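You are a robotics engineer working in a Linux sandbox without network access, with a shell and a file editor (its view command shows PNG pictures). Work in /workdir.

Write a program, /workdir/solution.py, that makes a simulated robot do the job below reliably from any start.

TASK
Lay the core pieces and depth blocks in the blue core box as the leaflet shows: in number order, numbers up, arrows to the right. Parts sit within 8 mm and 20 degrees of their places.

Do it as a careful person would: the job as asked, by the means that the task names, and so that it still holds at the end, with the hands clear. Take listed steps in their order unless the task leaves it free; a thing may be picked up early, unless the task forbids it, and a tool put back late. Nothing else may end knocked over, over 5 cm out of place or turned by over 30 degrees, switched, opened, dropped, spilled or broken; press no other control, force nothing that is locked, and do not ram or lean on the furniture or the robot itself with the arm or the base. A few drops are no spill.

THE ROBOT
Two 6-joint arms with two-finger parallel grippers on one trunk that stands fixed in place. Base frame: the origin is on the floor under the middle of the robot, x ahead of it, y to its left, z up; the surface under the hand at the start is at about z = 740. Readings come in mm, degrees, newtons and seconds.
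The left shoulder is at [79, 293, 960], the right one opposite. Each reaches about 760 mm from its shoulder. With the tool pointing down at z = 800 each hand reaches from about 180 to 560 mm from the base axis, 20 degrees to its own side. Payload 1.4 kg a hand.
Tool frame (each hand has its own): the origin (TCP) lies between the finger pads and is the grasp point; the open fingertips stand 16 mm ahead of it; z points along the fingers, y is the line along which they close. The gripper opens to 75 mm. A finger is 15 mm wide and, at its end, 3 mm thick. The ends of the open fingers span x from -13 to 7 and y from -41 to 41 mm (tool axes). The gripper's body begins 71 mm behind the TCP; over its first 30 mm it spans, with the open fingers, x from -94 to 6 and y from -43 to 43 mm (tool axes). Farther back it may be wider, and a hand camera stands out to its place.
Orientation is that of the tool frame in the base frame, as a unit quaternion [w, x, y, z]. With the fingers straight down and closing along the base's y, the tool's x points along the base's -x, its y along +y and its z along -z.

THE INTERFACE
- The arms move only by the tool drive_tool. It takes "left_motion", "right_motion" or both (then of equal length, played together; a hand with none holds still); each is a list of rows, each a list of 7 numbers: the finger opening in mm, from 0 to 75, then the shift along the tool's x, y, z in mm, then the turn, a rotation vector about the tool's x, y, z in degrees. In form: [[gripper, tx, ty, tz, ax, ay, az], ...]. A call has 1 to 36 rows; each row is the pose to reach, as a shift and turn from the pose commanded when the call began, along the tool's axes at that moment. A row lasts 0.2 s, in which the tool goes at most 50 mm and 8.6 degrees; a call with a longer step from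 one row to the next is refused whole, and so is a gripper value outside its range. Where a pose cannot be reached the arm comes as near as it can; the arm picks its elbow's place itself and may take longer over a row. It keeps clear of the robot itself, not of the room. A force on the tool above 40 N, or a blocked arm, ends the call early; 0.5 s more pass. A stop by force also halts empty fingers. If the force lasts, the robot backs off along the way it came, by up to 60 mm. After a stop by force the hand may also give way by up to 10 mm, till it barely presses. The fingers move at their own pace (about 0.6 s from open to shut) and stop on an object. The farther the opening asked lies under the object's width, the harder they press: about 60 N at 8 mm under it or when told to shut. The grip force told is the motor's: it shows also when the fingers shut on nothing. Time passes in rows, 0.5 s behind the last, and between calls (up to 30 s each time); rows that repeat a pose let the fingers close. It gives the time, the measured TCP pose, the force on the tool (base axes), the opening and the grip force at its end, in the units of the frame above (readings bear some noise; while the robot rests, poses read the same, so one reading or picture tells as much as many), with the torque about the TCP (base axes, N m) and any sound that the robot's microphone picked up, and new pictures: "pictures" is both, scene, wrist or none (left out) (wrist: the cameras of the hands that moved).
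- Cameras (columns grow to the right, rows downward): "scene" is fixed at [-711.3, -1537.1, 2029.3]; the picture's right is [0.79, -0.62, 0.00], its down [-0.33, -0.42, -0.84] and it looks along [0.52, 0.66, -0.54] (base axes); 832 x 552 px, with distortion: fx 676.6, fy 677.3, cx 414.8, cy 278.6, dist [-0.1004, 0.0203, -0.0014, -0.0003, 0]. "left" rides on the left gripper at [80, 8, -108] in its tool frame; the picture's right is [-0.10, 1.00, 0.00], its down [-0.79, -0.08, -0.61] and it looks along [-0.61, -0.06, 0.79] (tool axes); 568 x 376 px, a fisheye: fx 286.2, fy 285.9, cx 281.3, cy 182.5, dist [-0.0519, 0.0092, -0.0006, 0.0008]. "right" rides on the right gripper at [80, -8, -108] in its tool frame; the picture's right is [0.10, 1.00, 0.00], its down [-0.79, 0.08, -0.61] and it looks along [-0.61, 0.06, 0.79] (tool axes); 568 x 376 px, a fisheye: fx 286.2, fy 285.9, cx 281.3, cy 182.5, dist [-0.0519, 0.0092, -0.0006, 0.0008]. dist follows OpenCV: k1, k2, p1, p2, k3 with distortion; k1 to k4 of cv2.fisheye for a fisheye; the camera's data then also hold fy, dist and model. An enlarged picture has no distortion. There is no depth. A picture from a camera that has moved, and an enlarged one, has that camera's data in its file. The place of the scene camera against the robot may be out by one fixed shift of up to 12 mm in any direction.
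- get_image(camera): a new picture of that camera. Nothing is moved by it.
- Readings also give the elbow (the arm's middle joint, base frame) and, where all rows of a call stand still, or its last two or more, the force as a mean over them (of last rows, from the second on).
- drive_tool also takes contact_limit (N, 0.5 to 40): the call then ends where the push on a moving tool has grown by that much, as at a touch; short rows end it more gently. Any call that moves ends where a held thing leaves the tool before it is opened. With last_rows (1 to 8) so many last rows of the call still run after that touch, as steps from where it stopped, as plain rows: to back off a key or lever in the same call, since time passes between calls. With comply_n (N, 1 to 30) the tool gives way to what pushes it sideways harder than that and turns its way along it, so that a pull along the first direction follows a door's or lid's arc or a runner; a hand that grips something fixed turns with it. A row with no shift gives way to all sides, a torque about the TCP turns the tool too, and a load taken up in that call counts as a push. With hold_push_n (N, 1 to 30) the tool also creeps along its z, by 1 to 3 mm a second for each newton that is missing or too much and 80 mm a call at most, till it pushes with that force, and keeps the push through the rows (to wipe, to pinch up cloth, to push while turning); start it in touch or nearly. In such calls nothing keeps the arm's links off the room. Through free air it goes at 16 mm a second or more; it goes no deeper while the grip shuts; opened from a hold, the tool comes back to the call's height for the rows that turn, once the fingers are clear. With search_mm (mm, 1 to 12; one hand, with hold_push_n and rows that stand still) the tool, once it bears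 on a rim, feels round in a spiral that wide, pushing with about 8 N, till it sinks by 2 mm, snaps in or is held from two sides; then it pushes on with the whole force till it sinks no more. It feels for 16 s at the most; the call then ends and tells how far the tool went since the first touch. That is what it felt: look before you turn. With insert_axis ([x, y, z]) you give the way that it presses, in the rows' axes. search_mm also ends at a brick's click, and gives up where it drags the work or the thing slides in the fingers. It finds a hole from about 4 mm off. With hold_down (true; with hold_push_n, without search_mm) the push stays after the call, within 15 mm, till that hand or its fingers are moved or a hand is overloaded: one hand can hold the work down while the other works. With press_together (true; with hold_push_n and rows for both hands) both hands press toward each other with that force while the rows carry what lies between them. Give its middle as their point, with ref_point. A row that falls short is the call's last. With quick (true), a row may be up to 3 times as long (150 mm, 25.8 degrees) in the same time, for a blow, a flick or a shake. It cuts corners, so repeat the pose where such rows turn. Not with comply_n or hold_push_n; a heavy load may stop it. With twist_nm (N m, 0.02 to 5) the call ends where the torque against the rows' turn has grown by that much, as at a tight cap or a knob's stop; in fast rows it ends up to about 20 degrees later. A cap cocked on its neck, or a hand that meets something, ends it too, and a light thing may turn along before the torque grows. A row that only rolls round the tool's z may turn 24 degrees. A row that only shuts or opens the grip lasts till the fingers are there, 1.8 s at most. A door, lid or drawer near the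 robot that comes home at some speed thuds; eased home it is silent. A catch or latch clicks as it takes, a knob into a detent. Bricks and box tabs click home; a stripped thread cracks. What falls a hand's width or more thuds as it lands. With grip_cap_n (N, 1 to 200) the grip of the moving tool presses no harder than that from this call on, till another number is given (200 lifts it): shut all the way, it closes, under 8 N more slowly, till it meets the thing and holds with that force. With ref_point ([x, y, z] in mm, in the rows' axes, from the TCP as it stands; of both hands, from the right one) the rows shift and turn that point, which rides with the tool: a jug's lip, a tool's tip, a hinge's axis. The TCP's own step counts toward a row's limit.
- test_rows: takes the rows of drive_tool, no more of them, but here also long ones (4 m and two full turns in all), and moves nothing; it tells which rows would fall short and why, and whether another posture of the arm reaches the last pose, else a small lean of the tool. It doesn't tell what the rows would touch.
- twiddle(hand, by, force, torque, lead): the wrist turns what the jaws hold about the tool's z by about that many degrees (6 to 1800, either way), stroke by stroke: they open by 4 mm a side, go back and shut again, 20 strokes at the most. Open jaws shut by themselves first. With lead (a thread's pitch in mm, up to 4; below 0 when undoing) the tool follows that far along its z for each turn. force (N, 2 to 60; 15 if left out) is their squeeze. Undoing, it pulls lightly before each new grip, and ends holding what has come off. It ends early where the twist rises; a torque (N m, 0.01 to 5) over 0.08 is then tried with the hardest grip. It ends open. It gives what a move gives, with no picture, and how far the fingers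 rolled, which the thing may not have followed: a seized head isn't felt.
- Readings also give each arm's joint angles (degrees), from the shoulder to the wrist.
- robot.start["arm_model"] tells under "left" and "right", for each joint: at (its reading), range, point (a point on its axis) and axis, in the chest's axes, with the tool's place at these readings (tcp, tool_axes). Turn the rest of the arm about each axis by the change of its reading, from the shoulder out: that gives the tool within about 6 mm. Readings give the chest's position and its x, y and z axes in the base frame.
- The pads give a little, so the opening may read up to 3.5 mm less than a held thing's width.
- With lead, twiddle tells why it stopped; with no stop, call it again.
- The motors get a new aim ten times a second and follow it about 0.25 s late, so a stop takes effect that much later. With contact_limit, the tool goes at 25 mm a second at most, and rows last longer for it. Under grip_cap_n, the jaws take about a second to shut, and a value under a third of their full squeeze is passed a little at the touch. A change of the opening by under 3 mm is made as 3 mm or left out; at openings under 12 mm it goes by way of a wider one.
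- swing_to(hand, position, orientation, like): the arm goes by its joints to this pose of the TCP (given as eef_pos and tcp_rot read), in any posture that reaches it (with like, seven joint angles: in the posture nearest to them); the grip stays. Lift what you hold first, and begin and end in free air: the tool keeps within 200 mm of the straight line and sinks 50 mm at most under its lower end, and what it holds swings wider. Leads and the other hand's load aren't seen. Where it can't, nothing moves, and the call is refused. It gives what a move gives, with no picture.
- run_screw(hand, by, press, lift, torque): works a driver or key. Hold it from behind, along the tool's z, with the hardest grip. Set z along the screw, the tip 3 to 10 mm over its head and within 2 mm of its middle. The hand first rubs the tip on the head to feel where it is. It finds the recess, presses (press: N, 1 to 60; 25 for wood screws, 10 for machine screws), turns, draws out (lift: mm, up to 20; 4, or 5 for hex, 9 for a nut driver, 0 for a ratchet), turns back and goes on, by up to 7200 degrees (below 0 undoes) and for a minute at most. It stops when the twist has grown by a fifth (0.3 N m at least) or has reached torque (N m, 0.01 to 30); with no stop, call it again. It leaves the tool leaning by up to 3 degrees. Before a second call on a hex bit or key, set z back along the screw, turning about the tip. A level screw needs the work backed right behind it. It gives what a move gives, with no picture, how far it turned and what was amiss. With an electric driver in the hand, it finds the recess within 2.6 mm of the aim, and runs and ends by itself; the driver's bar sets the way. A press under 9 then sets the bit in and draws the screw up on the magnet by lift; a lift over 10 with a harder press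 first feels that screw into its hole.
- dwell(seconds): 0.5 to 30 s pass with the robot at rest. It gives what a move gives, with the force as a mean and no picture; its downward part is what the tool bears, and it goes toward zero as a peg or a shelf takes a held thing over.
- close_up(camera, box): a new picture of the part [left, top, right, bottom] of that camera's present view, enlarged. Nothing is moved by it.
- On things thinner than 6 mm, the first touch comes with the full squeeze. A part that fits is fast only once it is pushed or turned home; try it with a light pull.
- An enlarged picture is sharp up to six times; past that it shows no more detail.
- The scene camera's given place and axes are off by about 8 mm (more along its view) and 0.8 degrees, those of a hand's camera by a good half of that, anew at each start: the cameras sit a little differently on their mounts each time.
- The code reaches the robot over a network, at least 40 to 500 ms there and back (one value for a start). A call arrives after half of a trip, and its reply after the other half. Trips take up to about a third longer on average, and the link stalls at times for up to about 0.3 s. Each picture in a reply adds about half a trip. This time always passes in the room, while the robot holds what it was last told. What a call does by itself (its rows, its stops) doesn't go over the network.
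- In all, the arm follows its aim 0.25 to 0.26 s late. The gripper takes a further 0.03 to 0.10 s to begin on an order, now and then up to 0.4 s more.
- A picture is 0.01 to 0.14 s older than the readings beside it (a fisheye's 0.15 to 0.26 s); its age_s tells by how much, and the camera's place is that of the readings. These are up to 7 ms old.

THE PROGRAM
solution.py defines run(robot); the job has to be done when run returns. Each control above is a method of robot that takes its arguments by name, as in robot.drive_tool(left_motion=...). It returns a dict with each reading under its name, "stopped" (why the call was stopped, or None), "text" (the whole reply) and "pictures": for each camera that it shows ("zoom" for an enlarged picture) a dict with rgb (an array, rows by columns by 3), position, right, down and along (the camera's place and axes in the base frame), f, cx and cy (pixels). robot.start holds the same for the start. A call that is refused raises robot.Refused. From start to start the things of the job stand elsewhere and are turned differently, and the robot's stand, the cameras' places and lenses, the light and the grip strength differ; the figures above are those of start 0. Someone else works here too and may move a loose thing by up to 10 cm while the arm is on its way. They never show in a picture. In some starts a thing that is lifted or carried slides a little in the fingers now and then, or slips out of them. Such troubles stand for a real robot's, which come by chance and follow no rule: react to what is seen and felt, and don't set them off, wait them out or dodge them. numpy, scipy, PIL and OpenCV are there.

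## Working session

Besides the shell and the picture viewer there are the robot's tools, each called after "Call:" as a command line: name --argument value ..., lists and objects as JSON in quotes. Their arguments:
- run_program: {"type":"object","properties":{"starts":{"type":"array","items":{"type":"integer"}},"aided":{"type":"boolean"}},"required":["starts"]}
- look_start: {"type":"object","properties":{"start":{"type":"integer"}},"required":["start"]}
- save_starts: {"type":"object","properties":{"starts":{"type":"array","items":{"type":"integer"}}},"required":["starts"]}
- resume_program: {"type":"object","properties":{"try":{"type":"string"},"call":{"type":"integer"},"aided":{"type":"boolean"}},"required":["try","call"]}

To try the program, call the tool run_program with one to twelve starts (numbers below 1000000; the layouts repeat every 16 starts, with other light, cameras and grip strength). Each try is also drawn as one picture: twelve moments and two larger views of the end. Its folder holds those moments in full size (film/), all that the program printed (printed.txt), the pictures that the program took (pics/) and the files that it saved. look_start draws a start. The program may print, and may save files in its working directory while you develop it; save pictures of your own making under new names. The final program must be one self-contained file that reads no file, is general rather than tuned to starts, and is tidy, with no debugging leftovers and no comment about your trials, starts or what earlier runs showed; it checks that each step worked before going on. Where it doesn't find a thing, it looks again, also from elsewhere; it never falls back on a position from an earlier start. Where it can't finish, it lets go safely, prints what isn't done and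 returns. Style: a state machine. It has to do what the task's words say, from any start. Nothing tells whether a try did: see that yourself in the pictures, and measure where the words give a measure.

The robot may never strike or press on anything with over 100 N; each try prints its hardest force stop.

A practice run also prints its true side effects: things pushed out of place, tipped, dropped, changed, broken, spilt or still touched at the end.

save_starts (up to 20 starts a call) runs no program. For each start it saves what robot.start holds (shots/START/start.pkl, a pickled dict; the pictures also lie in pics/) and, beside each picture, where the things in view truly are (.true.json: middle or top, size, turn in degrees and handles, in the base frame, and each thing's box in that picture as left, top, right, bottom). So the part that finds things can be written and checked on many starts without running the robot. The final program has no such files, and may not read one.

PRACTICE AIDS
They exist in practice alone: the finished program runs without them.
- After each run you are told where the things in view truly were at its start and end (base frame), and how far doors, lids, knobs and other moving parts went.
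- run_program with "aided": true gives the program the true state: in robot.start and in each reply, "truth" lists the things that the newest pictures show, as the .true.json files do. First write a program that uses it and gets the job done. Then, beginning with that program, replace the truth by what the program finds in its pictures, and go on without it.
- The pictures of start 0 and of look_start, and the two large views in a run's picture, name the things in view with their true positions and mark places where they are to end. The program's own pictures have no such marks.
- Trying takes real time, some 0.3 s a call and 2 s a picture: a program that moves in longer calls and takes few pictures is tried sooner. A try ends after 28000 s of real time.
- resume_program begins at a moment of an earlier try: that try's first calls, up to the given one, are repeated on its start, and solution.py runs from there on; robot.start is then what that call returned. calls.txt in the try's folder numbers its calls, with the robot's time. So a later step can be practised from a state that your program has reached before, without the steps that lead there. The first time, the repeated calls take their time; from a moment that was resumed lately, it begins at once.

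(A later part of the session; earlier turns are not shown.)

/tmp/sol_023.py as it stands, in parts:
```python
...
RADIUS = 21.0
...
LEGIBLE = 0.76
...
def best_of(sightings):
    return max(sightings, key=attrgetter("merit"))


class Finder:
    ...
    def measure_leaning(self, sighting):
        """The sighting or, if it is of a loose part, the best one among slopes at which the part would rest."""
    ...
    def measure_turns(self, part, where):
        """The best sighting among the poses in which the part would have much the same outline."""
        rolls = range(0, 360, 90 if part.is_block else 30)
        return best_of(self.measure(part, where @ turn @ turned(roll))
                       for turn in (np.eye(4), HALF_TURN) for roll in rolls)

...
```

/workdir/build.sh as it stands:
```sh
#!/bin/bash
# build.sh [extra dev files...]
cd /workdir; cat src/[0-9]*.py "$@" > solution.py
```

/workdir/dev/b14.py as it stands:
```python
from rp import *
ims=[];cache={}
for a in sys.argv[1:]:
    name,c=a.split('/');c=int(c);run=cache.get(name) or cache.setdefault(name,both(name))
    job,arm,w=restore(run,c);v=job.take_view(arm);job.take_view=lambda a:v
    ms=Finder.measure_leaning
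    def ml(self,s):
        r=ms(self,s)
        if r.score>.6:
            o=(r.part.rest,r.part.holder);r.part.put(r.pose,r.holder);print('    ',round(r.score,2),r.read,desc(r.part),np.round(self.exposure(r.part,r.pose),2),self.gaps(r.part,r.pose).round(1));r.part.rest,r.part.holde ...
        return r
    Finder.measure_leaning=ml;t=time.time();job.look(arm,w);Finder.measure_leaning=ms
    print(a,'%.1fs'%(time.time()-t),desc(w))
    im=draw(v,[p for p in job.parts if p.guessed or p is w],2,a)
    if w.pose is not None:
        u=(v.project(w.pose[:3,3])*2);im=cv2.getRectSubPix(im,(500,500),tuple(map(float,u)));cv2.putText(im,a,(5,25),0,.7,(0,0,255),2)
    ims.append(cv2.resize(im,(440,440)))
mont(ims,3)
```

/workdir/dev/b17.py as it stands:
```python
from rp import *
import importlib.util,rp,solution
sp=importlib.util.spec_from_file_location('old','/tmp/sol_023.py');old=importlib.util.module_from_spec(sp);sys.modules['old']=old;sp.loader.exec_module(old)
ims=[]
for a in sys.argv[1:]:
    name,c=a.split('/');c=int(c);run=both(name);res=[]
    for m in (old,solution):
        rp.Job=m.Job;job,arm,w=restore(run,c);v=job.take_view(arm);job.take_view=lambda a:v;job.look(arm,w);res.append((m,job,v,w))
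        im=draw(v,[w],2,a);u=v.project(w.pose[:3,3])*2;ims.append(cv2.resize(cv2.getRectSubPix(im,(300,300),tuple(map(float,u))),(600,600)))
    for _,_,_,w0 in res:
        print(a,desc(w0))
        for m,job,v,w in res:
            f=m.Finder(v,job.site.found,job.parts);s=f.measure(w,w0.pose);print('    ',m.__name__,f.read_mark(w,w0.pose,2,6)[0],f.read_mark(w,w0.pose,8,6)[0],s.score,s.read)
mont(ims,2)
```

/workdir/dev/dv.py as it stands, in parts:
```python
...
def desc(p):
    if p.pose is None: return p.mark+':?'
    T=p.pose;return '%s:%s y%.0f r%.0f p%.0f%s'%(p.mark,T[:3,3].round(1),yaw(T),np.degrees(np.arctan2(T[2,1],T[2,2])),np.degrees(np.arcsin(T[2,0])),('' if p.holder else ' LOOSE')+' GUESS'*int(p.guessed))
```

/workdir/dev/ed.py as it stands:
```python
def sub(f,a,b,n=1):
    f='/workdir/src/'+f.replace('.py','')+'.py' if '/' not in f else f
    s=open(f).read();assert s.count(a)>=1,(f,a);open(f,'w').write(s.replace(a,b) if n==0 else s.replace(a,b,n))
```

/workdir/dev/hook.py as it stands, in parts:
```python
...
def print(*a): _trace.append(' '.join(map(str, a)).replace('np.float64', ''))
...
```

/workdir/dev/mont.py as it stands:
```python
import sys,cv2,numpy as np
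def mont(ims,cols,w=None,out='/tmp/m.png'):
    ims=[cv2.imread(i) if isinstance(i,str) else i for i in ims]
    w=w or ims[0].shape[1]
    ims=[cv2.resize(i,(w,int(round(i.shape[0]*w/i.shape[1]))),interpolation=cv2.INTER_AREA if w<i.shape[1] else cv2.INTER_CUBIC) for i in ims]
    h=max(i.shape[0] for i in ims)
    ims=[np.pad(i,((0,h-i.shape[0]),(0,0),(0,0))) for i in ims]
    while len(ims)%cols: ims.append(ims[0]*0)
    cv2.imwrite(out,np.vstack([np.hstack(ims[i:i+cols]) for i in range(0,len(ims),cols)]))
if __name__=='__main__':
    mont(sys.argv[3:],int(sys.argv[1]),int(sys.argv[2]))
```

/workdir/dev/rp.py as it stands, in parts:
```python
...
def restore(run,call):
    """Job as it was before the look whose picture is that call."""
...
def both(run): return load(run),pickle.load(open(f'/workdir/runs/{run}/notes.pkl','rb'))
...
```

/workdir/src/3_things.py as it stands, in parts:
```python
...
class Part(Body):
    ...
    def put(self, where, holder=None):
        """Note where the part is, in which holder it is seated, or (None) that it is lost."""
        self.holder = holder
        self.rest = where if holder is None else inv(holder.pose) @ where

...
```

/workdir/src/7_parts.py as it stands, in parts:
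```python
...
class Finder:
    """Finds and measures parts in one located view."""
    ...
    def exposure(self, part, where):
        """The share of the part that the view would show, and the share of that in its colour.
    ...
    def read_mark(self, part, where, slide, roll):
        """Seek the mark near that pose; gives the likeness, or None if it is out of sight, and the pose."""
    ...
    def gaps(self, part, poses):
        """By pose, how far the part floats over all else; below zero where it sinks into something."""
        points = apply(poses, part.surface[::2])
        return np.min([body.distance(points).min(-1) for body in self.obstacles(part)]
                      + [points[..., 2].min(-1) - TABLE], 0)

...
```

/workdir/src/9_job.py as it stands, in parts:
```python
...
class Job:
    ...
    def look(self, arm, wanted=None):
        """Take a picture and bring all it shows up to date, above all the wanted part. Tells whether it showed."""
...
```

```bash
cd /workdir/dev; python3 b14.py 022_start45/59 019_start44/35; cat > b18.py <<'EOF'
from rp import *
name,c=sys.argv[1].split('/');c=int(c);run=both(name);job,arm,w=restore(run,c);print('before',desc(w),desc(job.parts[6]))
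ms=Finder.judge
def j(self,part,where,ag,holder=None):
    r=ms(self,part,where,ag,holder)
    if part is w and (ag>.55 or r.read):
        o=(part.rest,part.holder);part.put(r.pose,r.holder);print('    %.2f ag %.2f'%(r.score,ag),self.read_mark(part,where,2,6)[0],desc(part),np.round(self.exposure(part,where),2).tolist(),self.gaps(part,where).round(1));part.rest,part.holder=o
    return r
Finder.judge=j;job.look(arm,w)
EOF
python3 b18.py 022_start45/59 | head -20;  python3 b18.py 019_start44/35 | head -70
```

```text
     0.67 True 12.0:[369.8 225.6 765. ] y-89 r-11 p-0 [0.6 0.8] -1.1
022_start45/59 0.6s 12.0:[369.8 225.6 765. ] y-89 r-11 p-0
     0.73 False 12.0:[417.1 167.1 765.1] y90 r-90 p0 [1. 1.] -3.5
     0.73 False 12.0:[417.  167.1 765.1] y-90 r90 p-0 [1. 1.] -3.6
     0.77 False 12.0:[416.2 167.6 764.2] y89 r120 p-0 [1. 1.] -3.8
019_start44/35 7.5s 12.0:[416.2 167.6 764.2] y89 r120 p-0 GUESS
before 12.0:[372.7 229.9 765. ] y-86 r-3 p-1 6:[369.4 265.6 765. ] y-90 r0 p-0
    0.67 ag 0.55 0.7658786 12.0:[369.8 225.6 765. ] y-89 r-11 p-0 [0.64, 0.79] -1.1
    0.00 ag 0.56 0.4422082 12.0:[373.6 246.1 807.9] y-90 r-10 p-2 LOOSE [1.0, 0.43] 1.1
    0.00 ag 0.47 0.256538 12.0:[372.8 244.6 803.3] y-92 r-10 p-12 LOOSE [1.0, 0.29] -3.5
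    0.00 ag 0.57 0.33785906 12.0:[373.8 246.1 809. ] y-88 r-10 p10 LOOSE [1.0, 0.44] 1.2
    0.00 ag 0.32 -0.0652535 12.0:[371.  244.2 803.4] y-92 r-10 p-27 LOOSE [1.0, 0.32] -4.1
    0.00 ag 0.69 0.1417329 12.0:[373.8 247.  808.9] y-86 r-11 p24 LOOSE [1.0, 0.42] 0.4
    0.00 ag 0.29 0.10339199 12.0:[371.6 244.5 804.7] y-87 r-9 p-36 LOOSE [1.0, 0.28] -2.6
    0.00 ag 0.57 0.24334843 12.0:[373.6 244.5 807.6] y-84 r-12 p32 LOOSE [1.0, 0.4] -0.6
before 12.0:? 6:[420.8 215.2 765. ] y-90 r0 p0
    0.00 ag 0.62 0.4113528 12.0:[419.4 167.2 765. ] y90 r11 p1 [1.0, 1.0] -1.1
    0.58 ag 0.58 None 12.0:[420.  167.6 765.1] y90 r92 p-1 [1.0, 1.0] -2.7
    0.60 ag 0.60 None 12.0:[419.5 167.7 765. ] y89 r-178 p1 [0.99, 1.0] -3.0
    0.73 ag 0.73 None 12.0:[417.1 167.1 765.1] y90 r-90 p0 [1.0, 0.99] -3.5
    0.00 ag 0.61 0.38172957 12.0:[419.5 167.3 765. ] y-90 r-12 p-1 [1.0, 0.99] -1.1
    0.73 ag 0.73 None 12.0:[417.  167.1 765.1] y-90 r90 p-0 [1.0, 0.99] -3.6
    0.60 ag 0.60 None 12.0:[419.5 167.7 765. ] y-91 r178 p-1 [0.99, 1.0] -2.6
    0.58 ag 0.58 None 12.0:[420.  167.6 765.1] y-90 r-92 p1 [1.0, 1.0] -2.6
    0.00 ag 0.76 0.26687944 12.0:[423.4 167.1 764.9] y-91 r45 p-0 [1.0, 0.98] -1.7
    0.72 ag 0.72 None 12.0:[423.3 167.3 764.8] y-91 r133 p0 [1.0, 0.98] -3.9
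    0.56 ag 0.56 None 12.0:[420.1 167.5 764.9] y-91 r-135 p0 [1.0, 0.92] -3.8
    0.00 ag 0.62 0.29148686 12.0:[420.  167.3 765.2] y-91 r-46 p-0 [1.0, 0.91] -1.5
    0.00 ag 0.76 0.22051139 12.0:[423.3 167.1 764.9] y89 r-45 p0 [1.0, 0.98] -1.8
    0.00 ag 0.62 0.45941335 12.0:[420.  167.3 765.2] y89 r46 p0 [1.0, 0.91] -1.6
    0.57 ag 0.57 None 12.0:[420.1 167.5 764.9] y89 r136 p-0 [1.0, 0.92] -3.8
    0.72 ag 0.72 None 12.0:[423.3 167.3 764.8] y89 r-133 p-0 [1.0, 0.98] -3.9
    0.00 ag 0.76 0.22051139 12.0:[423.3 167.1 764.9] y89 r-45 p0 [1.0, 0.98] -1.8
    0.00 ag 0.62 0.45941335 12.0:[420.  167.3 765.2] y89 r46 p0 [1.0, 0.91] -1.6
    0.57 ag 0.57 None 12.0:[420.1 167.5 764.9] y89 r136 p-0 [1.0, 0.92] -3.8
    0.72 ag 0.72 None 12.0:[423.3 167.3 764.8] y89 r-133 p-0 [1.0, 0.98] -3.9
    0.00 ag 0.76 0.26687944 12.0:[423.4 167.1 764.9] y-91 r45 p-0 [1.0, 0.98] -1.7
    0.72 ag 0.72 None 12.0:[423.3 167.3 764.8] y-91 r133 p0 [1.0, 0.98] -3.9
    0.56 ag 0.56 None 12.0:[420.1 167.5 764.9] y-91 r-135 p0 [1.0, 0.92] -3.8
    0.00 ag 0.62 0.29148686 12.0:[420.  167.3 765.2] y-91 r-46 p-0 [1.0, 0.91] -1.5
    0.56 ag 0.56 None 12.0:[418.3 167.7 766.3] y42 r9 p-89 LOOSE [0.92, 0.89] -9.7
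    0.59 ag 0.59 None 12.0:[416.2 168.2 766.7] y-78 r-18 p-89 LOOSE [0.94, 0.86] -4.7
    0.56 ag 0.56 None 12.0:[417.8 167.7 766.9] y112 r-102 p-88 LOOSE [0.94, 0.84] -4.3
    0.57 ag 0.57 None 12.0:[417.8 167.7 766.9] y-70 r103 p89 LOOSE [0.94, 0.84] -4.4
    0.59 ag 0.59 None 12.0:[416.2 168.2 766.7] y102 r18 p89 LOOSE [0.94, 0.86] -4.7
    0.73 ag 0.73 None 12.0:[417.1 167.1 765.1] y90 r-90 p0 [1.0, 0.99] -3.4
    0.72 ag 0.72 None 12.0:[417.1 167.1 765.1] y90 r-90 p0 [1.0, 0.99] -3.4
    0.72 ag 0.72 None 12.0:[417.1 167.1 765.1] y90 r-90 p0 [1.0, 0.99] -3.4
    0.62 ag 0.62 None 12.0:[417.6 166.2 775.3] y90 r-90 p-19 LOOSE [1.0, 0.77] -0.1
    0.64 ag 0.64 None 12.0:[417.9 165.8 775.5] y89 r-90 p26 LOOSE [1.0, 0.82] -1.3
    0.65 ag 0.65 None 12.0:[417.8 167.9 774.8] y88 r-89 p36 LOOSE [0.95, 0.82] -2.2
    0.57 ag 0.57 None 12.0:[417.1 167.5 764.9] y90 r141 p-0 [1.0, 0.99] -4.0
    0.58 ag 0.58 None 12.0:[420.1 167.5 764.8] y-91 r-110 p1 [1.0, 0.89] -2.1
    0.57 ag 0.57 None 12.0:[417.1 167.5 764.9] y90 r141 p-0 [1.0, 0.99] -4.0
    0.61 ag 0.61 None 12.0:[417.6 168.1 765.3] y89 r145 p-0 [1.0, 1.0] -3.6
    0.58 ag 0.58 None 12.0:[416.8 168.7 764.8] y-91 r-153 p-1 [1.0, 1.0] -3.6
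    0.62 ag 0.62 None 12.0:[417.1 167.7 765. ] y90 r152 p-1 [1.0, 1.0] -3.5
    0.73 ag 0.73 None 12.0:[423.3 167.2 764.4] y-91 r133 p-0 [1.0, 0.98] -4.3
    0.55 ag 0.55 None 12.0:[417.3 167.4 765.2] y90 r104 p0 [1.0, 0.99] -1.8
    0.68 ag 0.68 None 12.0:[419.6 168.  765.3] y-92 r158 p0 [0.96, 1.0] -5.2
    0.61 ag 0.61 None 12.0:[420.2 167.4 765. ] y89 r-147 p0 [1.0, 0.97] -3.8
    0.68 ag 0.68 None 12.0:[420.3 167.2 764.8] y90 r-102 p1 [1.0, 0.99] -2.0
    0.61 ag 0.61 None 12.0:[420.  167.8 765.2] y-92 r148 p0 [1.0, 0.96] -3.7
    0.70 ag 0.70 None 12.0:[416.2 167.6 764.4] y89 r133 p-0 [1.0, 1.0] -4.3
    0.00 ag 0.75 0.40678975 12.0:[416.3 167.2 765.3] y89 r24 p0 [1.0, 0.99] -1.6
    0.72 ag 0.72 None 12.0:[423.4 167.6 764.9] y88 r-133 p0 [1.0, 0.98] -3.9
    0.61 ag 0.61 None 12.0:[420.3 167.6 765.3] y89 r-147 p-0 [1.0, 0.98] -3.5
    0.56 ag 0.56 None 12.0:[420.3 167.6 765.2] y-91 r-158 p-0 [0.97, 1.0] -4.7
    0.00 ag 0.67 0.26549715 12.0:[420.  167.4 764.8] y90 r-72 p0 [0.97, 1.0] -4.9
    0.75 ag 0.75 None 12.0:[423.3 167.4 765. ] y-91 r119 p-1 [1.0, 0.99] -2.9
    0.58 ag 0.58 None 12.0:[417.  167.7 765. ] y90 r141 p-1 [1.0, 0.98] -4.0
    0.72 ag 0.72 None 12.0:[423.1 167.3 764.4] y89 r-132 p-0 [1.0, 0.98] -4.3
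    0.59 ag 0.59 None 12.0:[420.2 167.2 764.9] y89 r110 p-0 [1.0, 0.89] -2.0
    0.61 ag 0.61 None 12.0:[417.6 167.6 765.1] y90 r151 p-1 [1.0, 1.0] -3.5
    0.00 ag 0.63 0.4474301 12.0:[417.3 167.3 765.1] y-91 r-58 p-0 [1.0, 0.99] -1.7
    0.59 ag 0.59 None 12.0:[420.8 168.4 765.2] y88 r157 p2 [0.96, 1.0] -4.9
    0.00 ag 0.71 0.18315132 12.0:[423.6 166.8 765.6] y88 r-55 p-1 [1.0, 0.98] -1.3
    0.58 ag 0.58 None 12.0:[417.6 168.8 765.2] y90 r144 p2 [1.0, 1.0] -4.0
    0.55 ag 0.55 None 12.0:[417.3 167.4 765.2] y89 r103 p0 [1.0, 0.99] -2.0
    0.00 ag 0.78 0.3793159 12.0:[416.2 167.4 765.4] y89 r30 p-0 [1.0, 1.0] -1.7
    0.60 ag 0.60 None 12.0:[418.5 167.6 765. ] y90 r149 p-0 [1.0, 1.0] -3.8
    0.58 ag 0.58 None 12.0:[420.1 167.4 765. ] y-90 r-92 p0 [1.0, 1.0] -2.6
    0.58 ag 0.58 None 12.0:[420.2 167.3 765.1] y-91 r-73 p-0 [0.98, 1.0] -4.4
    0.60 ag 0.60 None 12.0:[416.9 167.4 764.6] y89 r109 p0 [0.99, 0.99] -2.1
    0.77 ag 0.77 None 12.0:[416.3 167.6 764.1] y-91 r-120 p0 [0.99, 1.0] -3.9Exception ignored on flushing sys.stdout:
BrokenPipeError: [Errno 32] Broken pipe
```

```bash
cd /workdir; python3 - <<'EOF'
import sys;sys.path.insert(0,'dev')
from ed import sub
sub('7_parts','''        return best_of([level] + [self.measure_leaning(self.measure_turns(part, rough.pose))
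                                  for rough in (level, tumbled)])
''','''        return best_of([level, self.measure_leaning(self.measure_turns(part, tumbled.pose))])
''')
sub('7_parts','''        sway = 4 if part.is_block else round(np.radians(roll) * RADIUS)
''','''        sway = round(np.radians(np.clip(roll, 10, 30) if part.is_block else roll) * RADIUS)
''')
sub('7_parts','''            score = min(score + 0.12, (score + 2 * likeness) / 2.9) if likeness > LEGIBLE else 0
''','''            bonus = min(0.12, likeness - LEGIBLE)
            score = min(score + bonus, (score + 2 * likeness) / 2.9) if bonus > 0 else 0
''')
EOF
./build.sh; cd dev; python3 b17.py 019_start44/35 022_start45/59 | grep -v "^   "; cd ..;  ./build.sh dev/hook.py; cd dev; (python3 b8.py /tmp/sol_023.py '0[12][12789]' > /tmp/b8.txt 2>&1 &) ; sleep 15; cd ..; ./build.sh; sleep 500; cat /tmp/b8.txt
```

```text
019_start44/35 12.0:[415.9 167.3 766. ] y-91 r-44 p0
019_start44/35 12.0:[415.9 167.3 766. ] y-91 r-44 p0
022_start45/59 12.0:[373.6 216.3 775.1] y-83 r-7 p29 LOOSE
022_start45/59 12.0:[377.2 217.  775.5] y-83 r3 p30 LOOSE
011_start0 8
011_start2 26
011_start6 30
011_start7 6
012_start2 1
012_start6 0
017_start19 0
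017_start26 0
017_start29 0
017_start30 0
017_start31 0
018_start32 8
 129 2:[515.2 -66.1 769.3] y-87 r121 p-0 GUESS => 2:[514.6 -60.6 775.6] y-88 r152 p-13 LOOSE GUESS (25.2>17.7s)
018_start38 2
018_start42 0
019_start33 22
019_start39 30
 457 12.7:[438.4 129.4 793.7] y-90 r-48 p3 LOOSE => 12.7:[439.1 129.1 797.8] y-90 r-47 p2 LOOSE (5.8>1.5s)
019_start44 28
 47 12.0:[422.9 167.8 765.3] y90 r-134 p0 GUESS => 12.0:[415.4 167.9 766.1] y-91 r-44 p-0 (1.8>1.7s)
021_start50 1
021_start52 14
021_start53 0
021_start56 0
021_start57 5
 29 9:? => 9:[232.5 220.7 765. ] y91 r-1 p-0 (6.8>0.9s)
 39 9:[232.9 221.6 765. ] y90 r5 p-0 GUESS => 9:[232.9 221.1 764.9] y90 r-7 p-0 GUESS (24.7>27.3s)
```

```bash
sleep 330; tail -n +27 /tmp/b8.txt; pgrep -f b8.py | head -1; cd /workdir/dev; python3 b17.py 018_start32/129 022_start45/59
```

```text
 39 9:[232.9 221.6 765. ] y90 r5 p-0 GUESS => 9:[232.9 221.1 764.9] y90 r-7 p-0 GUESS (24.7>27.3s)
021_start59 5
 27 7:? => 7:[307.4 429.1 765.1] y-91 r1 p0 (36.6>18.9s)
 27 9:? => 9:[238. 313.6 765. ] y89 r-1 p-0 (36.6>18.9s)
 29 7:? => 7:[306.8 429.1 765.2] y-91 r-0 p0 (46.4>40.6s)
 37 7:? => 7:[306.6 429.1 765.2] y-91 r0 p-0 (11.5>16.5s)
022_start33 17
 335 8:? => 8:[ 385.1 -308.6 772.9] y-105 r24 p-13 LOOSE (5.5>1.7s)
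022_start39 20
 322 12.4:[ 389.9 -281.1 764. ] y175 r102 p-74 LOOSE GUESS => 12.4:[ 390.6 -280.6 764.9] y180 r17 p-68 LOOSE (2.9>3.2s)
022_start45 30
 37 12.0:[374.4 217.4 772.1] y-85 r88 p47 LOOSE GUESS => 12.0:[374. 215.1 776. ] y-83 r-4 p31 LOOSE (2.8>3.0s)
 41 12.0:[374.6 216.1 773.6] y96 r2 p-51 LOOSE GUESS => 12.0:[374.7 214.8 778.3] y96 r2 p-58 LOOSE GUESS (2.8>2.9s)
 59 12.0:[373.6 216.3 775.1] y-83 r-7 p29 LOOSE => 12.0:[377.2 217. 775.5] y-83 r3 p30 LOOSE (3.4>3.9s)
022_start51 24
 423 11:[ 235.4 -233.1 764.8] y-90 r-135 p-0 GUESS => 11:[ 235.6 -235.4 765.2] y-90 r80 p-0 GUESS (6.6>2.5s)
018_start32/129 2:[515.2 -66.1 769.3] y-87 r121 p-0 GUESS
     old None None 0.7672408164368444 False
     solution None None 0.7672408164368444 False
018_start32/129 2:[514.6 -60.6 775.6] y-88 r152 p-13 LOOSE GUESS
     old None None 0.8037357596720791 False
     solution None None 0.8037357596720791 False
022_start45/59 12.0:[373.6 216.3 775.1] y-83 r-7 p29 LOOSE
     old 0.921028 0.90504587 0.9703301859653735 True
     solution 0.921175 0.905024 0.9707312635647345 True
022_start45/59 12.0:[377.2 217.  775.5] y-83 r3 p30 LOOSE
     old 0.92750293 0.90988004 0.9779598084636558 True
     solution 0.93208855 0.9137653 0.9808398226858996 True
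```

View /tmp/m.png

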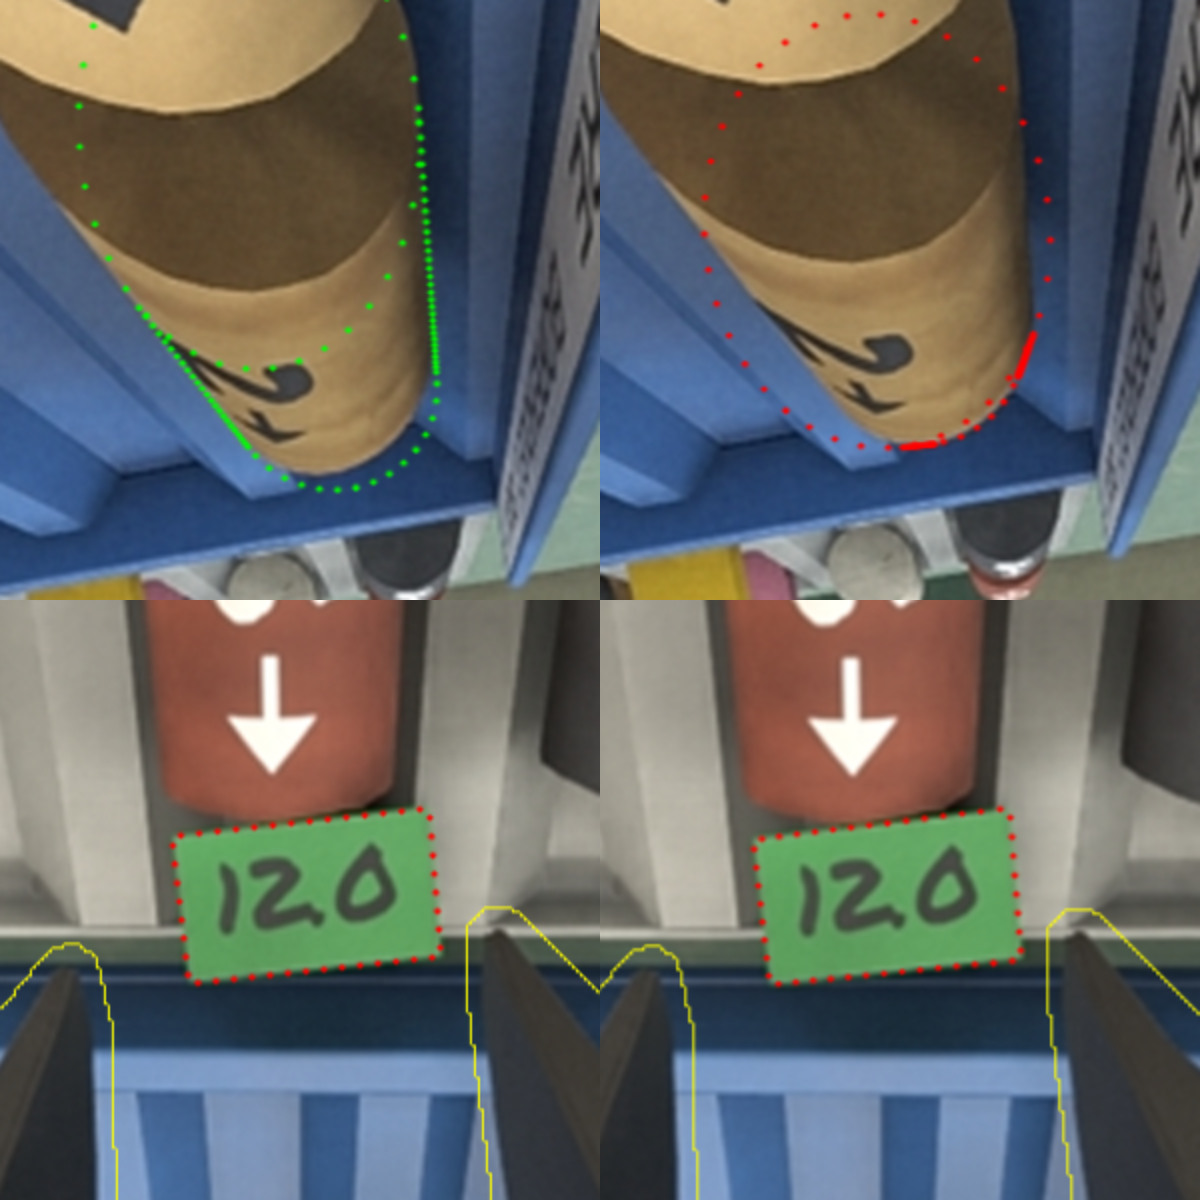

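```bash
cd /workdir; ./build.sh; cp solution.py /tmp/sol_025.py; python3 -m pyflakes solution.py 2>/dev/null; awk 'length>120' solution.py | head; python3 -c "import solution"; grep -n "open(\|pickle\|truth" solution.py
```

```text
(no output)
```

Call:
run_program --starts '[205,211,212,213,214,215]'

```text
start 205: the program ran to its end; ended at 827 s after 317 calls; force stops 0; side effects: none; picture: runs/026_start205/film.png
truly, at the start (base frame, mm): core box middle [362.0, 4.0, 770.0], turned -90.0 degrees; green depth block middle [306.0, 267.0, 766.0], turned -90.0 degrees; sandstone core piece middle [374.0, -292.0, 765.0], turned -90.0 degrees; sandstone core piece middle [442.0, 381.0, 765.0], turned 90.0 degrees; sandstone core piece middle [238.0, -404.0, 765.0], turned -90.0 degrees; mudstone core piece middle [238.0, 387.0, 765.0], turned -90.0 degrees; mudstone core piece middle [442.0, -398.0, 765.0], turned 90.0 degrees; mudstone core piece middle [374.0, 272.0, 765.0], turned -90.0 degrees; yellow depth block middle [306.0, -287.0, 766.0], turned -90.0 degrees; limestone core piece middle [306.0, 380.0, 765.0], turned -90.0 degrees; limestone core piece middle [374.0, -400.0, 765.0], turned -90.0 degrees; limestone core piece middle [236.0, 243.0, 765.0], turned 90.0 degrees; shale core piece middle [442.0, -283.0, 765.0], turned -90.0 degrees; orange depth block middle [374.0, 383.0, 766.0], turned -90.0 degrees; shale core piece middle [238.0, -282.0, 765.0], turned 90.0 degrees; shale core piece middle [442.0, 272.0, 765.0], turned -90.0 degrees
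truly, at the end (base frame, mm): core box middle [362.0, 4.0, 770.0], turned -90.0 degrees; green depth block middle [433.0, 157.0, 770.0], turned -91.0 degrees; sandstone core piece middle [434.0, 108.0, 769.0], turned -90.0 degrees; sandstone core piece middle [433.0, 38.0, 769.0], turned -90.0 degrees; sandstone core piece middle [431.0, -44.0, 769.0], turned -90.0 degrees; mudstone core piece middle [431.0, -117.0, 769.0], turned -90.0 degrees; mudstone core piece middle [363.0, 125.0, 769.0], turned -90.0 degrees; mudstone core piece middle [365.0, 61.0, 769.0], turned -90.0 degrees; yellow depth block middle [366.0, 15.0, 770.0], turned -90.0 degrees; limestone core piece middle [362.0, -50.0, 769.0], turned -90.0 degrees; limestone core piece middle [363.0, -122.0, 769.0], turned -90.0 degrees; limestone core piece middle [296.0, 130.0, 769.0], turned -91.0 degrees; shale core piece middle [298.0, 72.0, 769.0], turned -90.0 degrees; orange depth block middle [297.0, 24.0, 770.0], turned -90.0 degrees; shale core piece middle [296.0, -39.0, 769.0], turned -90.0 degrees; shale core piece middle [296.0, -100.0, 769.0], turned -90.0 degrees
All parts lie in the box as the leaflet shows.

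start 211: the program ran to its end; ended at 881 s after 315 calls; force stops 0; side effects: none; picture: runs/026_start211/film.png
truly, at the start (base frame, mm): core box middle [381.0, 51.0, 770.0], turned -89.0 degrees; green depth block middle [306.0, 317.0, 766.0], turned -90.0 degrees; sandstone core piece middle [374.0, -242.0, 765.0], turned -90.0 degrees; sandstone core piece middle [442.0, 431.0, 765.0], turned 90.0 degrees; sandstone core piece middle [238.0, -354.0, 765.0], turned -90.0 degrees; mudstone core piece middle [238.0, 437.0, 765.0], turned -90.0 degrees; mudstone core piece middle [442.0, -348.0, 765.0], turned 90.0 degrees; mudstone core piece middle [374.0, 322.0, 765.0], turned -90.0 degrees; yellow depth block middle [306.0, -237.0, 766.0], turned -90.0 degrees; limestone core piece middle [306.0, 430.0, 765.0], turned -90.0 degrees; limestone core piece middle [374.0, -350.0, 765.0], turned -90.0 degrees; limestone core piece middle [238.0, 321.0, 765.0], turned 90.0 degrees; shale core piece middle [442.0, -233.0, 765.0], turned -90.0 degrees; orange depth block middle [374.0, 433.0, 766.0], turned -90.0 degrees; shale core piece middle [238.0, -232.0, 765.0], turned 90.0 degrees; shale core piece middle [442.0, 322.0, 765.0], turned -90.0 degrees
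truly, at the end (base frame, mm): core box middle [382.0, 51.0, 770.0], turned -89.0 degrees; green depth block middle [451.0, 203.0, 770.0], turned -90.0 degrees; sandstone core piece middle [451.0, 155.0, 769.0], turned -90.0 degrees; sandstone core piece middle [453.0, 84.0, 769.0], turned -90.0 degrees; sandstone core piece middle [455.0, 3.0, 769.0], turned -89.0 degrees; mudstone core piece middle [453.0, -68.0, 769.0], turned -89.0 degrees; mudstone core piece middle [384.0, 170.0, 769.0], turned -89.0 degrees; mudstone core piece middle [383.0, 108.0, 769.0], turned -90.0 degrees; yellow depth block middle [384.0, 62.0, 770.0], turned -89.0 degrees; limestone core piece middle [384.0, -3.0, 769.0], turned -89.0 degrees; limestone core piece middle [386.0, -76.0, 769.0], turned -89.0 degrees; limestone core piece middle [315.0, 173.0, 769.0], turned -90.0 degrees; shale core piece middle [318.0, 115.0, 769.0], turned -89.0 degrees; orange depth block middle [316.0, 69.0, 770.0], turned -89.0 degrees; shale core piece middle [318.0, 9.0, 769.0], turned -89.0 degrees; shale core piece middle [316.0, -54.0, 769.0], turned -89.0 degrees
All parts lie in the box as the leaflet shows.

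start 212: the program ran to its end; ended at 881 s after 310 calls; force stops 0; side effects: none; picture: runs/026_start212/film.png
truly, at the start (base frame, mm): core box middle [371.0, -12.0, 770.0], turned -92.0 degrees; green depth block middle [306.0, 267.0, 766.0], turned -90.0 degrees; sandstone core piece middle [374.0, -292.0, 765.0], turned -90.0 degrees; sandstone core piece middle [442.0, 381.0, 765.0], turned 90.0 degrees; sandstone core piece middle [238.0, -404.0, 765.0], turned -90.0 degrees; mudstone core piece middle [238.0, 387.0, 765.0], turned -90.0 degrees; mudstone core piece middle [442.0, -398.0, 765.0], turned 90.0 degrees; mudstone core piece middle [374.0, 272.0, 765.0], turned -90.0 degrees; yellow depth block middle [306.0, -287.0, 766.0], turned -90.0 degrees; limestone core piece middle [306.0, 380.0, 765.0], turned -90.0 degrees; limestone core piece middle [374.0, -400.0, 765.0], turned -90.0 degrees; limestone core piece middle [238.0, 271.0, 765.0], turned 90.0 degrees; shale core piece middle [442.0, -283.0, 765.0], turned -90.0 degrees; orange depth block middle [374.0, 383.0, 766.0], turned -90.0 degrees; shale core piece middle [238.0, -282.0, 765.0], turned 90.0 degrees; shale core piece middle [442.0, 272.0, 765.0], turned -90.0 degrees
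truly, at the end (base frame, mm): core box middle [371.0, -12.0, 770.0], turned -92.0 degrees; green depth block middle [448.0, 138.0, 770.0], turned -93.0 degrees; sandstone core piece middle [447.0, 90.0, 769.0], turned -92.0 degrees; sandstone core piece middle [443.0, 18.0, 769.0], turned -92.0 degrees; sandstone core piece middle [443.0, -62.0, 769.0], turned -92.0 degrees; mudstone core piece middle [439.0, -134.0, 769.0], turned -92.0 degrees; mudstone core piece middle [380.0, 108.0, 769.0], turned -92.0 degrees; mudstone core piece middle [375.0, 45.0, 769.0], turned -92.0 degrees; yellow depth block middle [375.0, -2.0, 770.0], turned -93.0 degrees; limestone core piece middle [372.0, -66.0, 769.0], turned -92.0 degrees; limestone core piece middle [371.0, -138.0, 769.0], turned -92.0 degrees; limestone core piece middle [310.0, 115.0, 769.0], turned -92.0 degrees; shale core piece middle [312.0, 57.0, 769.0], turned -92.0 degrees; orange depth block middle [306.0, 9.0, 770.0], turned -92.0 degrees; shale core piece middle [307.0, -52.0, 769.0], turned -92.0 degrees; shale core piece middle [301.0, -115.0, 769.0], turned -91.0 degrees
All parts lie in the box as the leaflet shows.

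start 213: the program ran to its end; ended at 872 s after 317 calls; force stops 0; side effects: none; picture: runs/026_start213/film.png
truly, at the start (base frame, mm): core box middle [438.0, -7.0, 770.0], turned -83.0 degrees; green depth block middle [356.0, 267.0, 766.0], turned -90.0 degrees; sandstone core piece middle [424.0, -292.0, 765.0], turned -90.0 degrees; sandstone core piece middle [492.0, 381.0, 765.0], turned 90.0 degrees; sandstone core piece middle [288.0, -404.0, 765.0], turned -90.0 degrees; mudstone core piece middle [288.0, 387.0, 765.0], turned -90.0 degrees; mudstone core piece middle [492.0, -398.0, 765.0], turned 90.0 degrees; mudstone core piece middle [424.0, 272.0, 765.0], turned -90.0 degrees; yellow depth block middle [356.0, -287.0, 766.0], turned -90.0 degrees; limestone core piece middle [356.0, 380.0, 765.0], turned -90.0 degrees; limestone core piece middle [424.0, -400.0, 765.0], turned -90.0 degrees; limestone core piece middle [288.0, 271.0, 765.0], turned 90.0 degrees; shale core piece middle [492.0, -283.0, 765.0], turned -90.0 degrees; orange depth block middle [424.0, 383.0, 766.0], turned -90.0 degrees; shale core piece middle [288.0, -282.0, 765.0], turned 90.0 degrees; shale core piece middle [492.0, 272.0, 765.0], turned -90.0 degrees
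truly, at the end (base frame, mm): core box middle [439.0, -7.0, 770.0], turned -83.0 degrees; green depth block middle [491.0, 154.0, 770.0], turned -84.0 degrees; sandstone core piece middle [497.0, 106.0, 769.0], turned -84.0 degrees; sandstone core piece middle [505.0, 32.0, 769.0], turned -84.0 degrees; sandstone core piece middle [518.0, -47.0, 769.0], turned -83.0 degrees; mudstone core piece middle [524.0, -119.0, 769.0], turned -84.0 degrees; mudstone core piece middle [429.0, 111.0, 769.0], turned -84.0 degrees; mudstone core piece middle [433.0, 48.0, 769.0], turned -84.0 degrees; yellow depth block middle [442.0, 2.0, 770.0], turned -83.0 degrees; limestone core piece middle [448.0, -63.0, 769.0], turned -84.0 degrees; limestone core piece middle [457.0, -135.0, 769.0], turned -84.0 degrees; limestone core piece middle [361.0, 109.0, 769.0], turned -84.0 degrees; shale core piece middle [370.0, 52.0, 769.0], turned -83.0 degrees; orange depth block middle [371.0, 5.0, 770.0], turned -84.0 degrees; shale core piece middle [381.0, -56.0, 769.0], turned -83.0 degrees; shale core piece middle [385.0, -119.0, 769.0], turned -84.0 degrees
All parts lie in the box as the leaflet shows.

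start 214: the program ran to its end; ended at 1173 s after 434 calls; force stops 0; side effects: none; picture: runs/026_start214/film.png
truly, at the start (base frame, mm): core box middle [506.0, 36.0, 770.0], turned -89.0 degrees; green depth block middle [456.0, 317.0, 766.0], turned -90.0 degrees; sandstone core piece middle [524.0, -242.0, 765.0], turned -90.0 degrees; sandstone core piece middle [592.0, 431.0, 765.0], turned 90.0 degrees; sandstone core piece middle [388.0, -354.0, 765.0], turned -90.0 degrees; mudstone core piece middle [388.0, 437.0, 765.0], turned -90.0 degrees; mudstone core piece middle [592.0, -348.0, 765.0], turned 90.0 degrees; mudstone core piece middle [524.0, 322.0, 765.0], turned -90.0 degrees; yellow depth block middle [456.0, -237.0, 766.0], turned -90.0 degrees; limestone core piece middle [456.0, 430.0, 765.0], turned -90.0 degrees; limestone core piece middle [524.0, -350.0, 765.0], turned -90.0 degrees; limestone core piece middle [388.0, 321.0, 765.0], turned 90.0 degrees; shale core piece middle [592.0, -233.0, 765.0], turned -90.0 degrees; orange depth block middle [524.0, 433.0, 766.0], turned -90.0 degrees; shale core piece middle [388.0, -232.0, 765.0], turned 90.0 degrees; shale core piece middle [592.0, 322.0, 765.0], turned -90.0 degrees
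truly, at the end (base frame, mm): core box middle [512.0, 36.0, 770.0], turned -89.0 degrees; green depth block middle [581.0, 192.0, 770.0], turned -90.0 degrees; sandstone core piece middle [582.0, 141.0, 769.0], turned -89.0 degrees; sandstone core piece middle [582.0, 69.0, 769.0], turned -89.0 degrees; sandstone core piece middle [586.0, -13.0, 769.0], turned -89.0 degrees; mudstone core piece middle [584.0, -85.0, 769.0], turned -89.0 degrees; mudstone core piece middle [514.0, 156.0, 769.0], turned -89.0 degrees; mudstone core piece middle [515.0, 92.0, 769.0], turned -90.0 degrees; yellow depth block middle [516.0, 46.0, 770.0], turned -90.0 degrees; limestone core piece middle [514.0, -18.0, 769.0], turned -90.0 degrees; limestone core piece middle [514.0, -92.0, 769.0], turned -90.0 degrees; limestone core piece middle [445.0, 159.0, 769.0], turned -90.0 degrees; shale core piece middle [447.0, 100.0, 769.0], turned -90.0 degrees; orange depth block middle [447.0, 54.0, 770.0], turned -90.0 degrees; shale core piece middle [447.0, -9.0, 769.0], turned -90.0 degrees; shale core piece middle [448.0, -70.0, 769.0], turned -89.0 degrees
The core piece 1 slipped out of the hand.
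All parts lie in the box as the leaflet shows.

start 215: the program ran to its end; ended at 984 s after 363 calls; force stops 0; side effects: none; picture: runs/026_start215/film.png
truly, at the start (base frame, mm): core box middle [481.0, -3.0, 770.0], turned -89.0 degrees; green depth block middle [406.0, 267.0, 766.0], turned -90.0 degrees; sandstone core piece middle [474.0, -292.0, 765.0], turned -90.0 degrees; sandstone core piece middle [542.0, 381.0, 765.0], turned 90.0 degrees; sandstone core piece middle [338.0, -404.0, 765.0], turned -90.0 degrees; mudstone core piece middle [338.0, 387.0, 765.0], turned -90.0 degrees; mudstone core piece middle [542.0, -398.0, 765.0], turned 90.0 degrees; mudstone core piece middle [474.0, 272.0, 765.0], turned -90.0 degrees; yellow depth block middle [406.0, -341.0, 766.0], turned -180.0 degrees; limestone core piece middle [406.0, 380.0, 765.0], turned -90.0 degrees; limestone core piece middle [474.0, -400.0, 765.0], turned -90.0 degrees; limestone core piece middle [338.0, 271.0, 765.0], turned 90.0 degrees; shale core piece middle [542.0, -283.0, 765.0], turned -90.0 degrees; orange depth block middle [474.0, 383.0, 766.0], turned -90.0 degrees; shale core piece middle [338.0, -282.0, 765.0], turned 90.0 degrees; shale core piece middle [542.0, 272.0, 765.0], turned -90.0 degrees
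truly, at the end (base frame, mm): core box middle [482.0, -3.0, 770.0], turned -89.0 degrees; green depth block middle [550.0, 153.0, 770.0], turned -89.0 degrees; sandstone core piece middle [552.0, 105.0, 769.0], turned -89.0 degrees; sandstone core piece middle [551.0, 34.0, 769.0], turned -89.0 degrees; sandstone core piece middle [554.0, -51.0, 769.0], turned -89.0 degrees; mudstone core piece middle [554.0, -122.0, 769.0], turned -89.0 degrees; mudstone core piece middle [483.0, 116.0, 769.0], turned -89.0 degrees; mudstone core piece middle [482.0, 54.0, 769.0], turned -89.0 degrees; yellow depth block middle [484.0, 7.0, 770.0], turned -90.0 degrees; limestone core piece middle [486.0, -57.0, 769.0], turned -89.0 degrees; limestone core piece middle [485.0, -129.0, 769.0], turned -89.0 degrees; limestone core piece middle [413.0, 121.0, 769.0], turned -89.0 degrees; shale core piece middle [417.0, 63.0, 769.0], turned -89.0 degrees; orange depth block middle [416.0, 15.0, 770.0], turned -89.0 degrees; shale core piece middle [417.0, -46.0, 769.0], turned -88.0 degrees; shale core piece middle [419.0, -109.0, 769.0], turned -88.0 degrees
The core piece 4 slipped out of the hand.
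The core piece 8 slipped out of the hand.
All parts lie in the box as the leaflet shows.
```

```bash
cd /workdir/dev; cat vf.py; python3 vf.py <<'EOF'
026_start205 362 4 -90 433 157 -91 434 108 -90 433 38 -90 431 -44 -90 431 -117 -90 363 125 -90 365 61 -90 366 15 -90 362 -50 -90 363 -122 -90 296 130 -91 298 72 -90 297 24 -90 296 -39 -90 296 -100 -90
026_start211 382 51 -89 451 203 -90 451 155 -90 453 84 -90 455 3 -89 453 -68 -89 384 170 -89 383 108 -90 384 62 -89 384 -3 -89 386 -76 -89 315 173 -90 318 115 -89 316 69 -89 318 9 -89 316 -54 -89
026_start212 371 -12 -92 448 138 -93 447 90 -92 443 18 -92 443 -62 -92 439 -134 -92 380 108 -92 375 45 -92 375 -2 -93 372 -66 -92 371 -138 -92 310 115 -92 312 57 -92 306 9 -92 307 -52 -92 301 -115 -91
026_start213 439 -7 -83 491 154 -84 497 106 -84 505 32 -84 518 -47 -83 524 -119 -84 429 111 -84 433 48 -84 442 2 -83 448 -63 -84 457 -135 -84 361 109 -84 370 52 -83 371 5 -84 381 -56 -83 385 -119 -84
026_start214 512 36 -89 581 192 -90 582 141 -89 582 69 -89 586 -13 -89 584 -85 -89 514 156 -89 515 92 -90 516 46 -90 514 -18 -90 514 -92 -90 445 159 -90 447 100 -90 447 54 -90 447 -9 -90 448 -70 -89
026_start215 482 -3 -89 550 153 -89 552 105 -89 551 34 -89 554 -51 -89 554 -122 -89 483 116 -89 482 54 -89 484 7 -90 486 -57 -89 485 -129 -89 413 121 -89 417 63 -89 416 15 -89 417 -46 -88 419 -109 -88
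EOF
```

```text
import sys,glob,cv2,numpy as np
sys.path.insert(0,'/workdir')
from solution import LEAFLET,ROWS
from mont import mont
# lines: start bx by byaw, then x y yaw of the 15 listed parts
ims=[]
for l in sys.stdin:
    run,*v=l.split();v=np.array(v,float).reshape(-1,3);bx,by,bw=v[0];c,s=np.cos(np.radians(bw)),np.sin(np.radians(bw));o=[]
    for (m,_,row,al,_,a,b),(x,y,w) in zip(LEAFLET,v[1:]):
        dx,dy=x-bx,y-by;o.append((np.hypot(c*dx+s*dy+(abs(a)-abs(b))*10.5-al,-s*dx+c*dy-ROWS[row]),abs(w-bw),m))
    print(run,len(o),'max shift %.1f (%s) max turn %.0f'%(max(o)[0],max(o)[2],max(x[1] for x in o)),'|',open(f'../runs/{run}/printed.txt').read().replace('\n',' '))
    for f in sorted(glob.glob(f'../runs/{run}/pics/*_zoom.png'))[-3:]:
        im=cv2.resize(cv2.imread(f),(400,400),interpolation=cv2.INTER_AREA);cv2.putText(im,run[4:],(5,20),0,.6,(0,0,255),2);ims.append(im)
mont(ims,3)
026_start205 15 max shift 4.6 (8) max turn 1 | All parts lie in the box as the leaflet shows. 
026_start211 15 max shift 4.7 (12) max turn 1 | All parts lie in the box as the leaflet shows. 
026_start212 15 max shift 4.0 (8) max turn 1 | All parts lie in the box as the leaflet shows. 
026_start213 15 max shift 4.0 (12.7) max turn 1 | All parts lie in the box as the leaflet shows. 
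026_start214 15 max shift 4.2 (8) max turn 1 | The core piece 1 slipped out of the hand. All parts lie in the box as the leaflet shows. 
026_start215 15 max shift 4.7 (8) max turn 1 | The core piece 4 slipped out of the hand. The core piece 8 slipped out of the hand. All parts lie in the box as the leaflet shows. 
```

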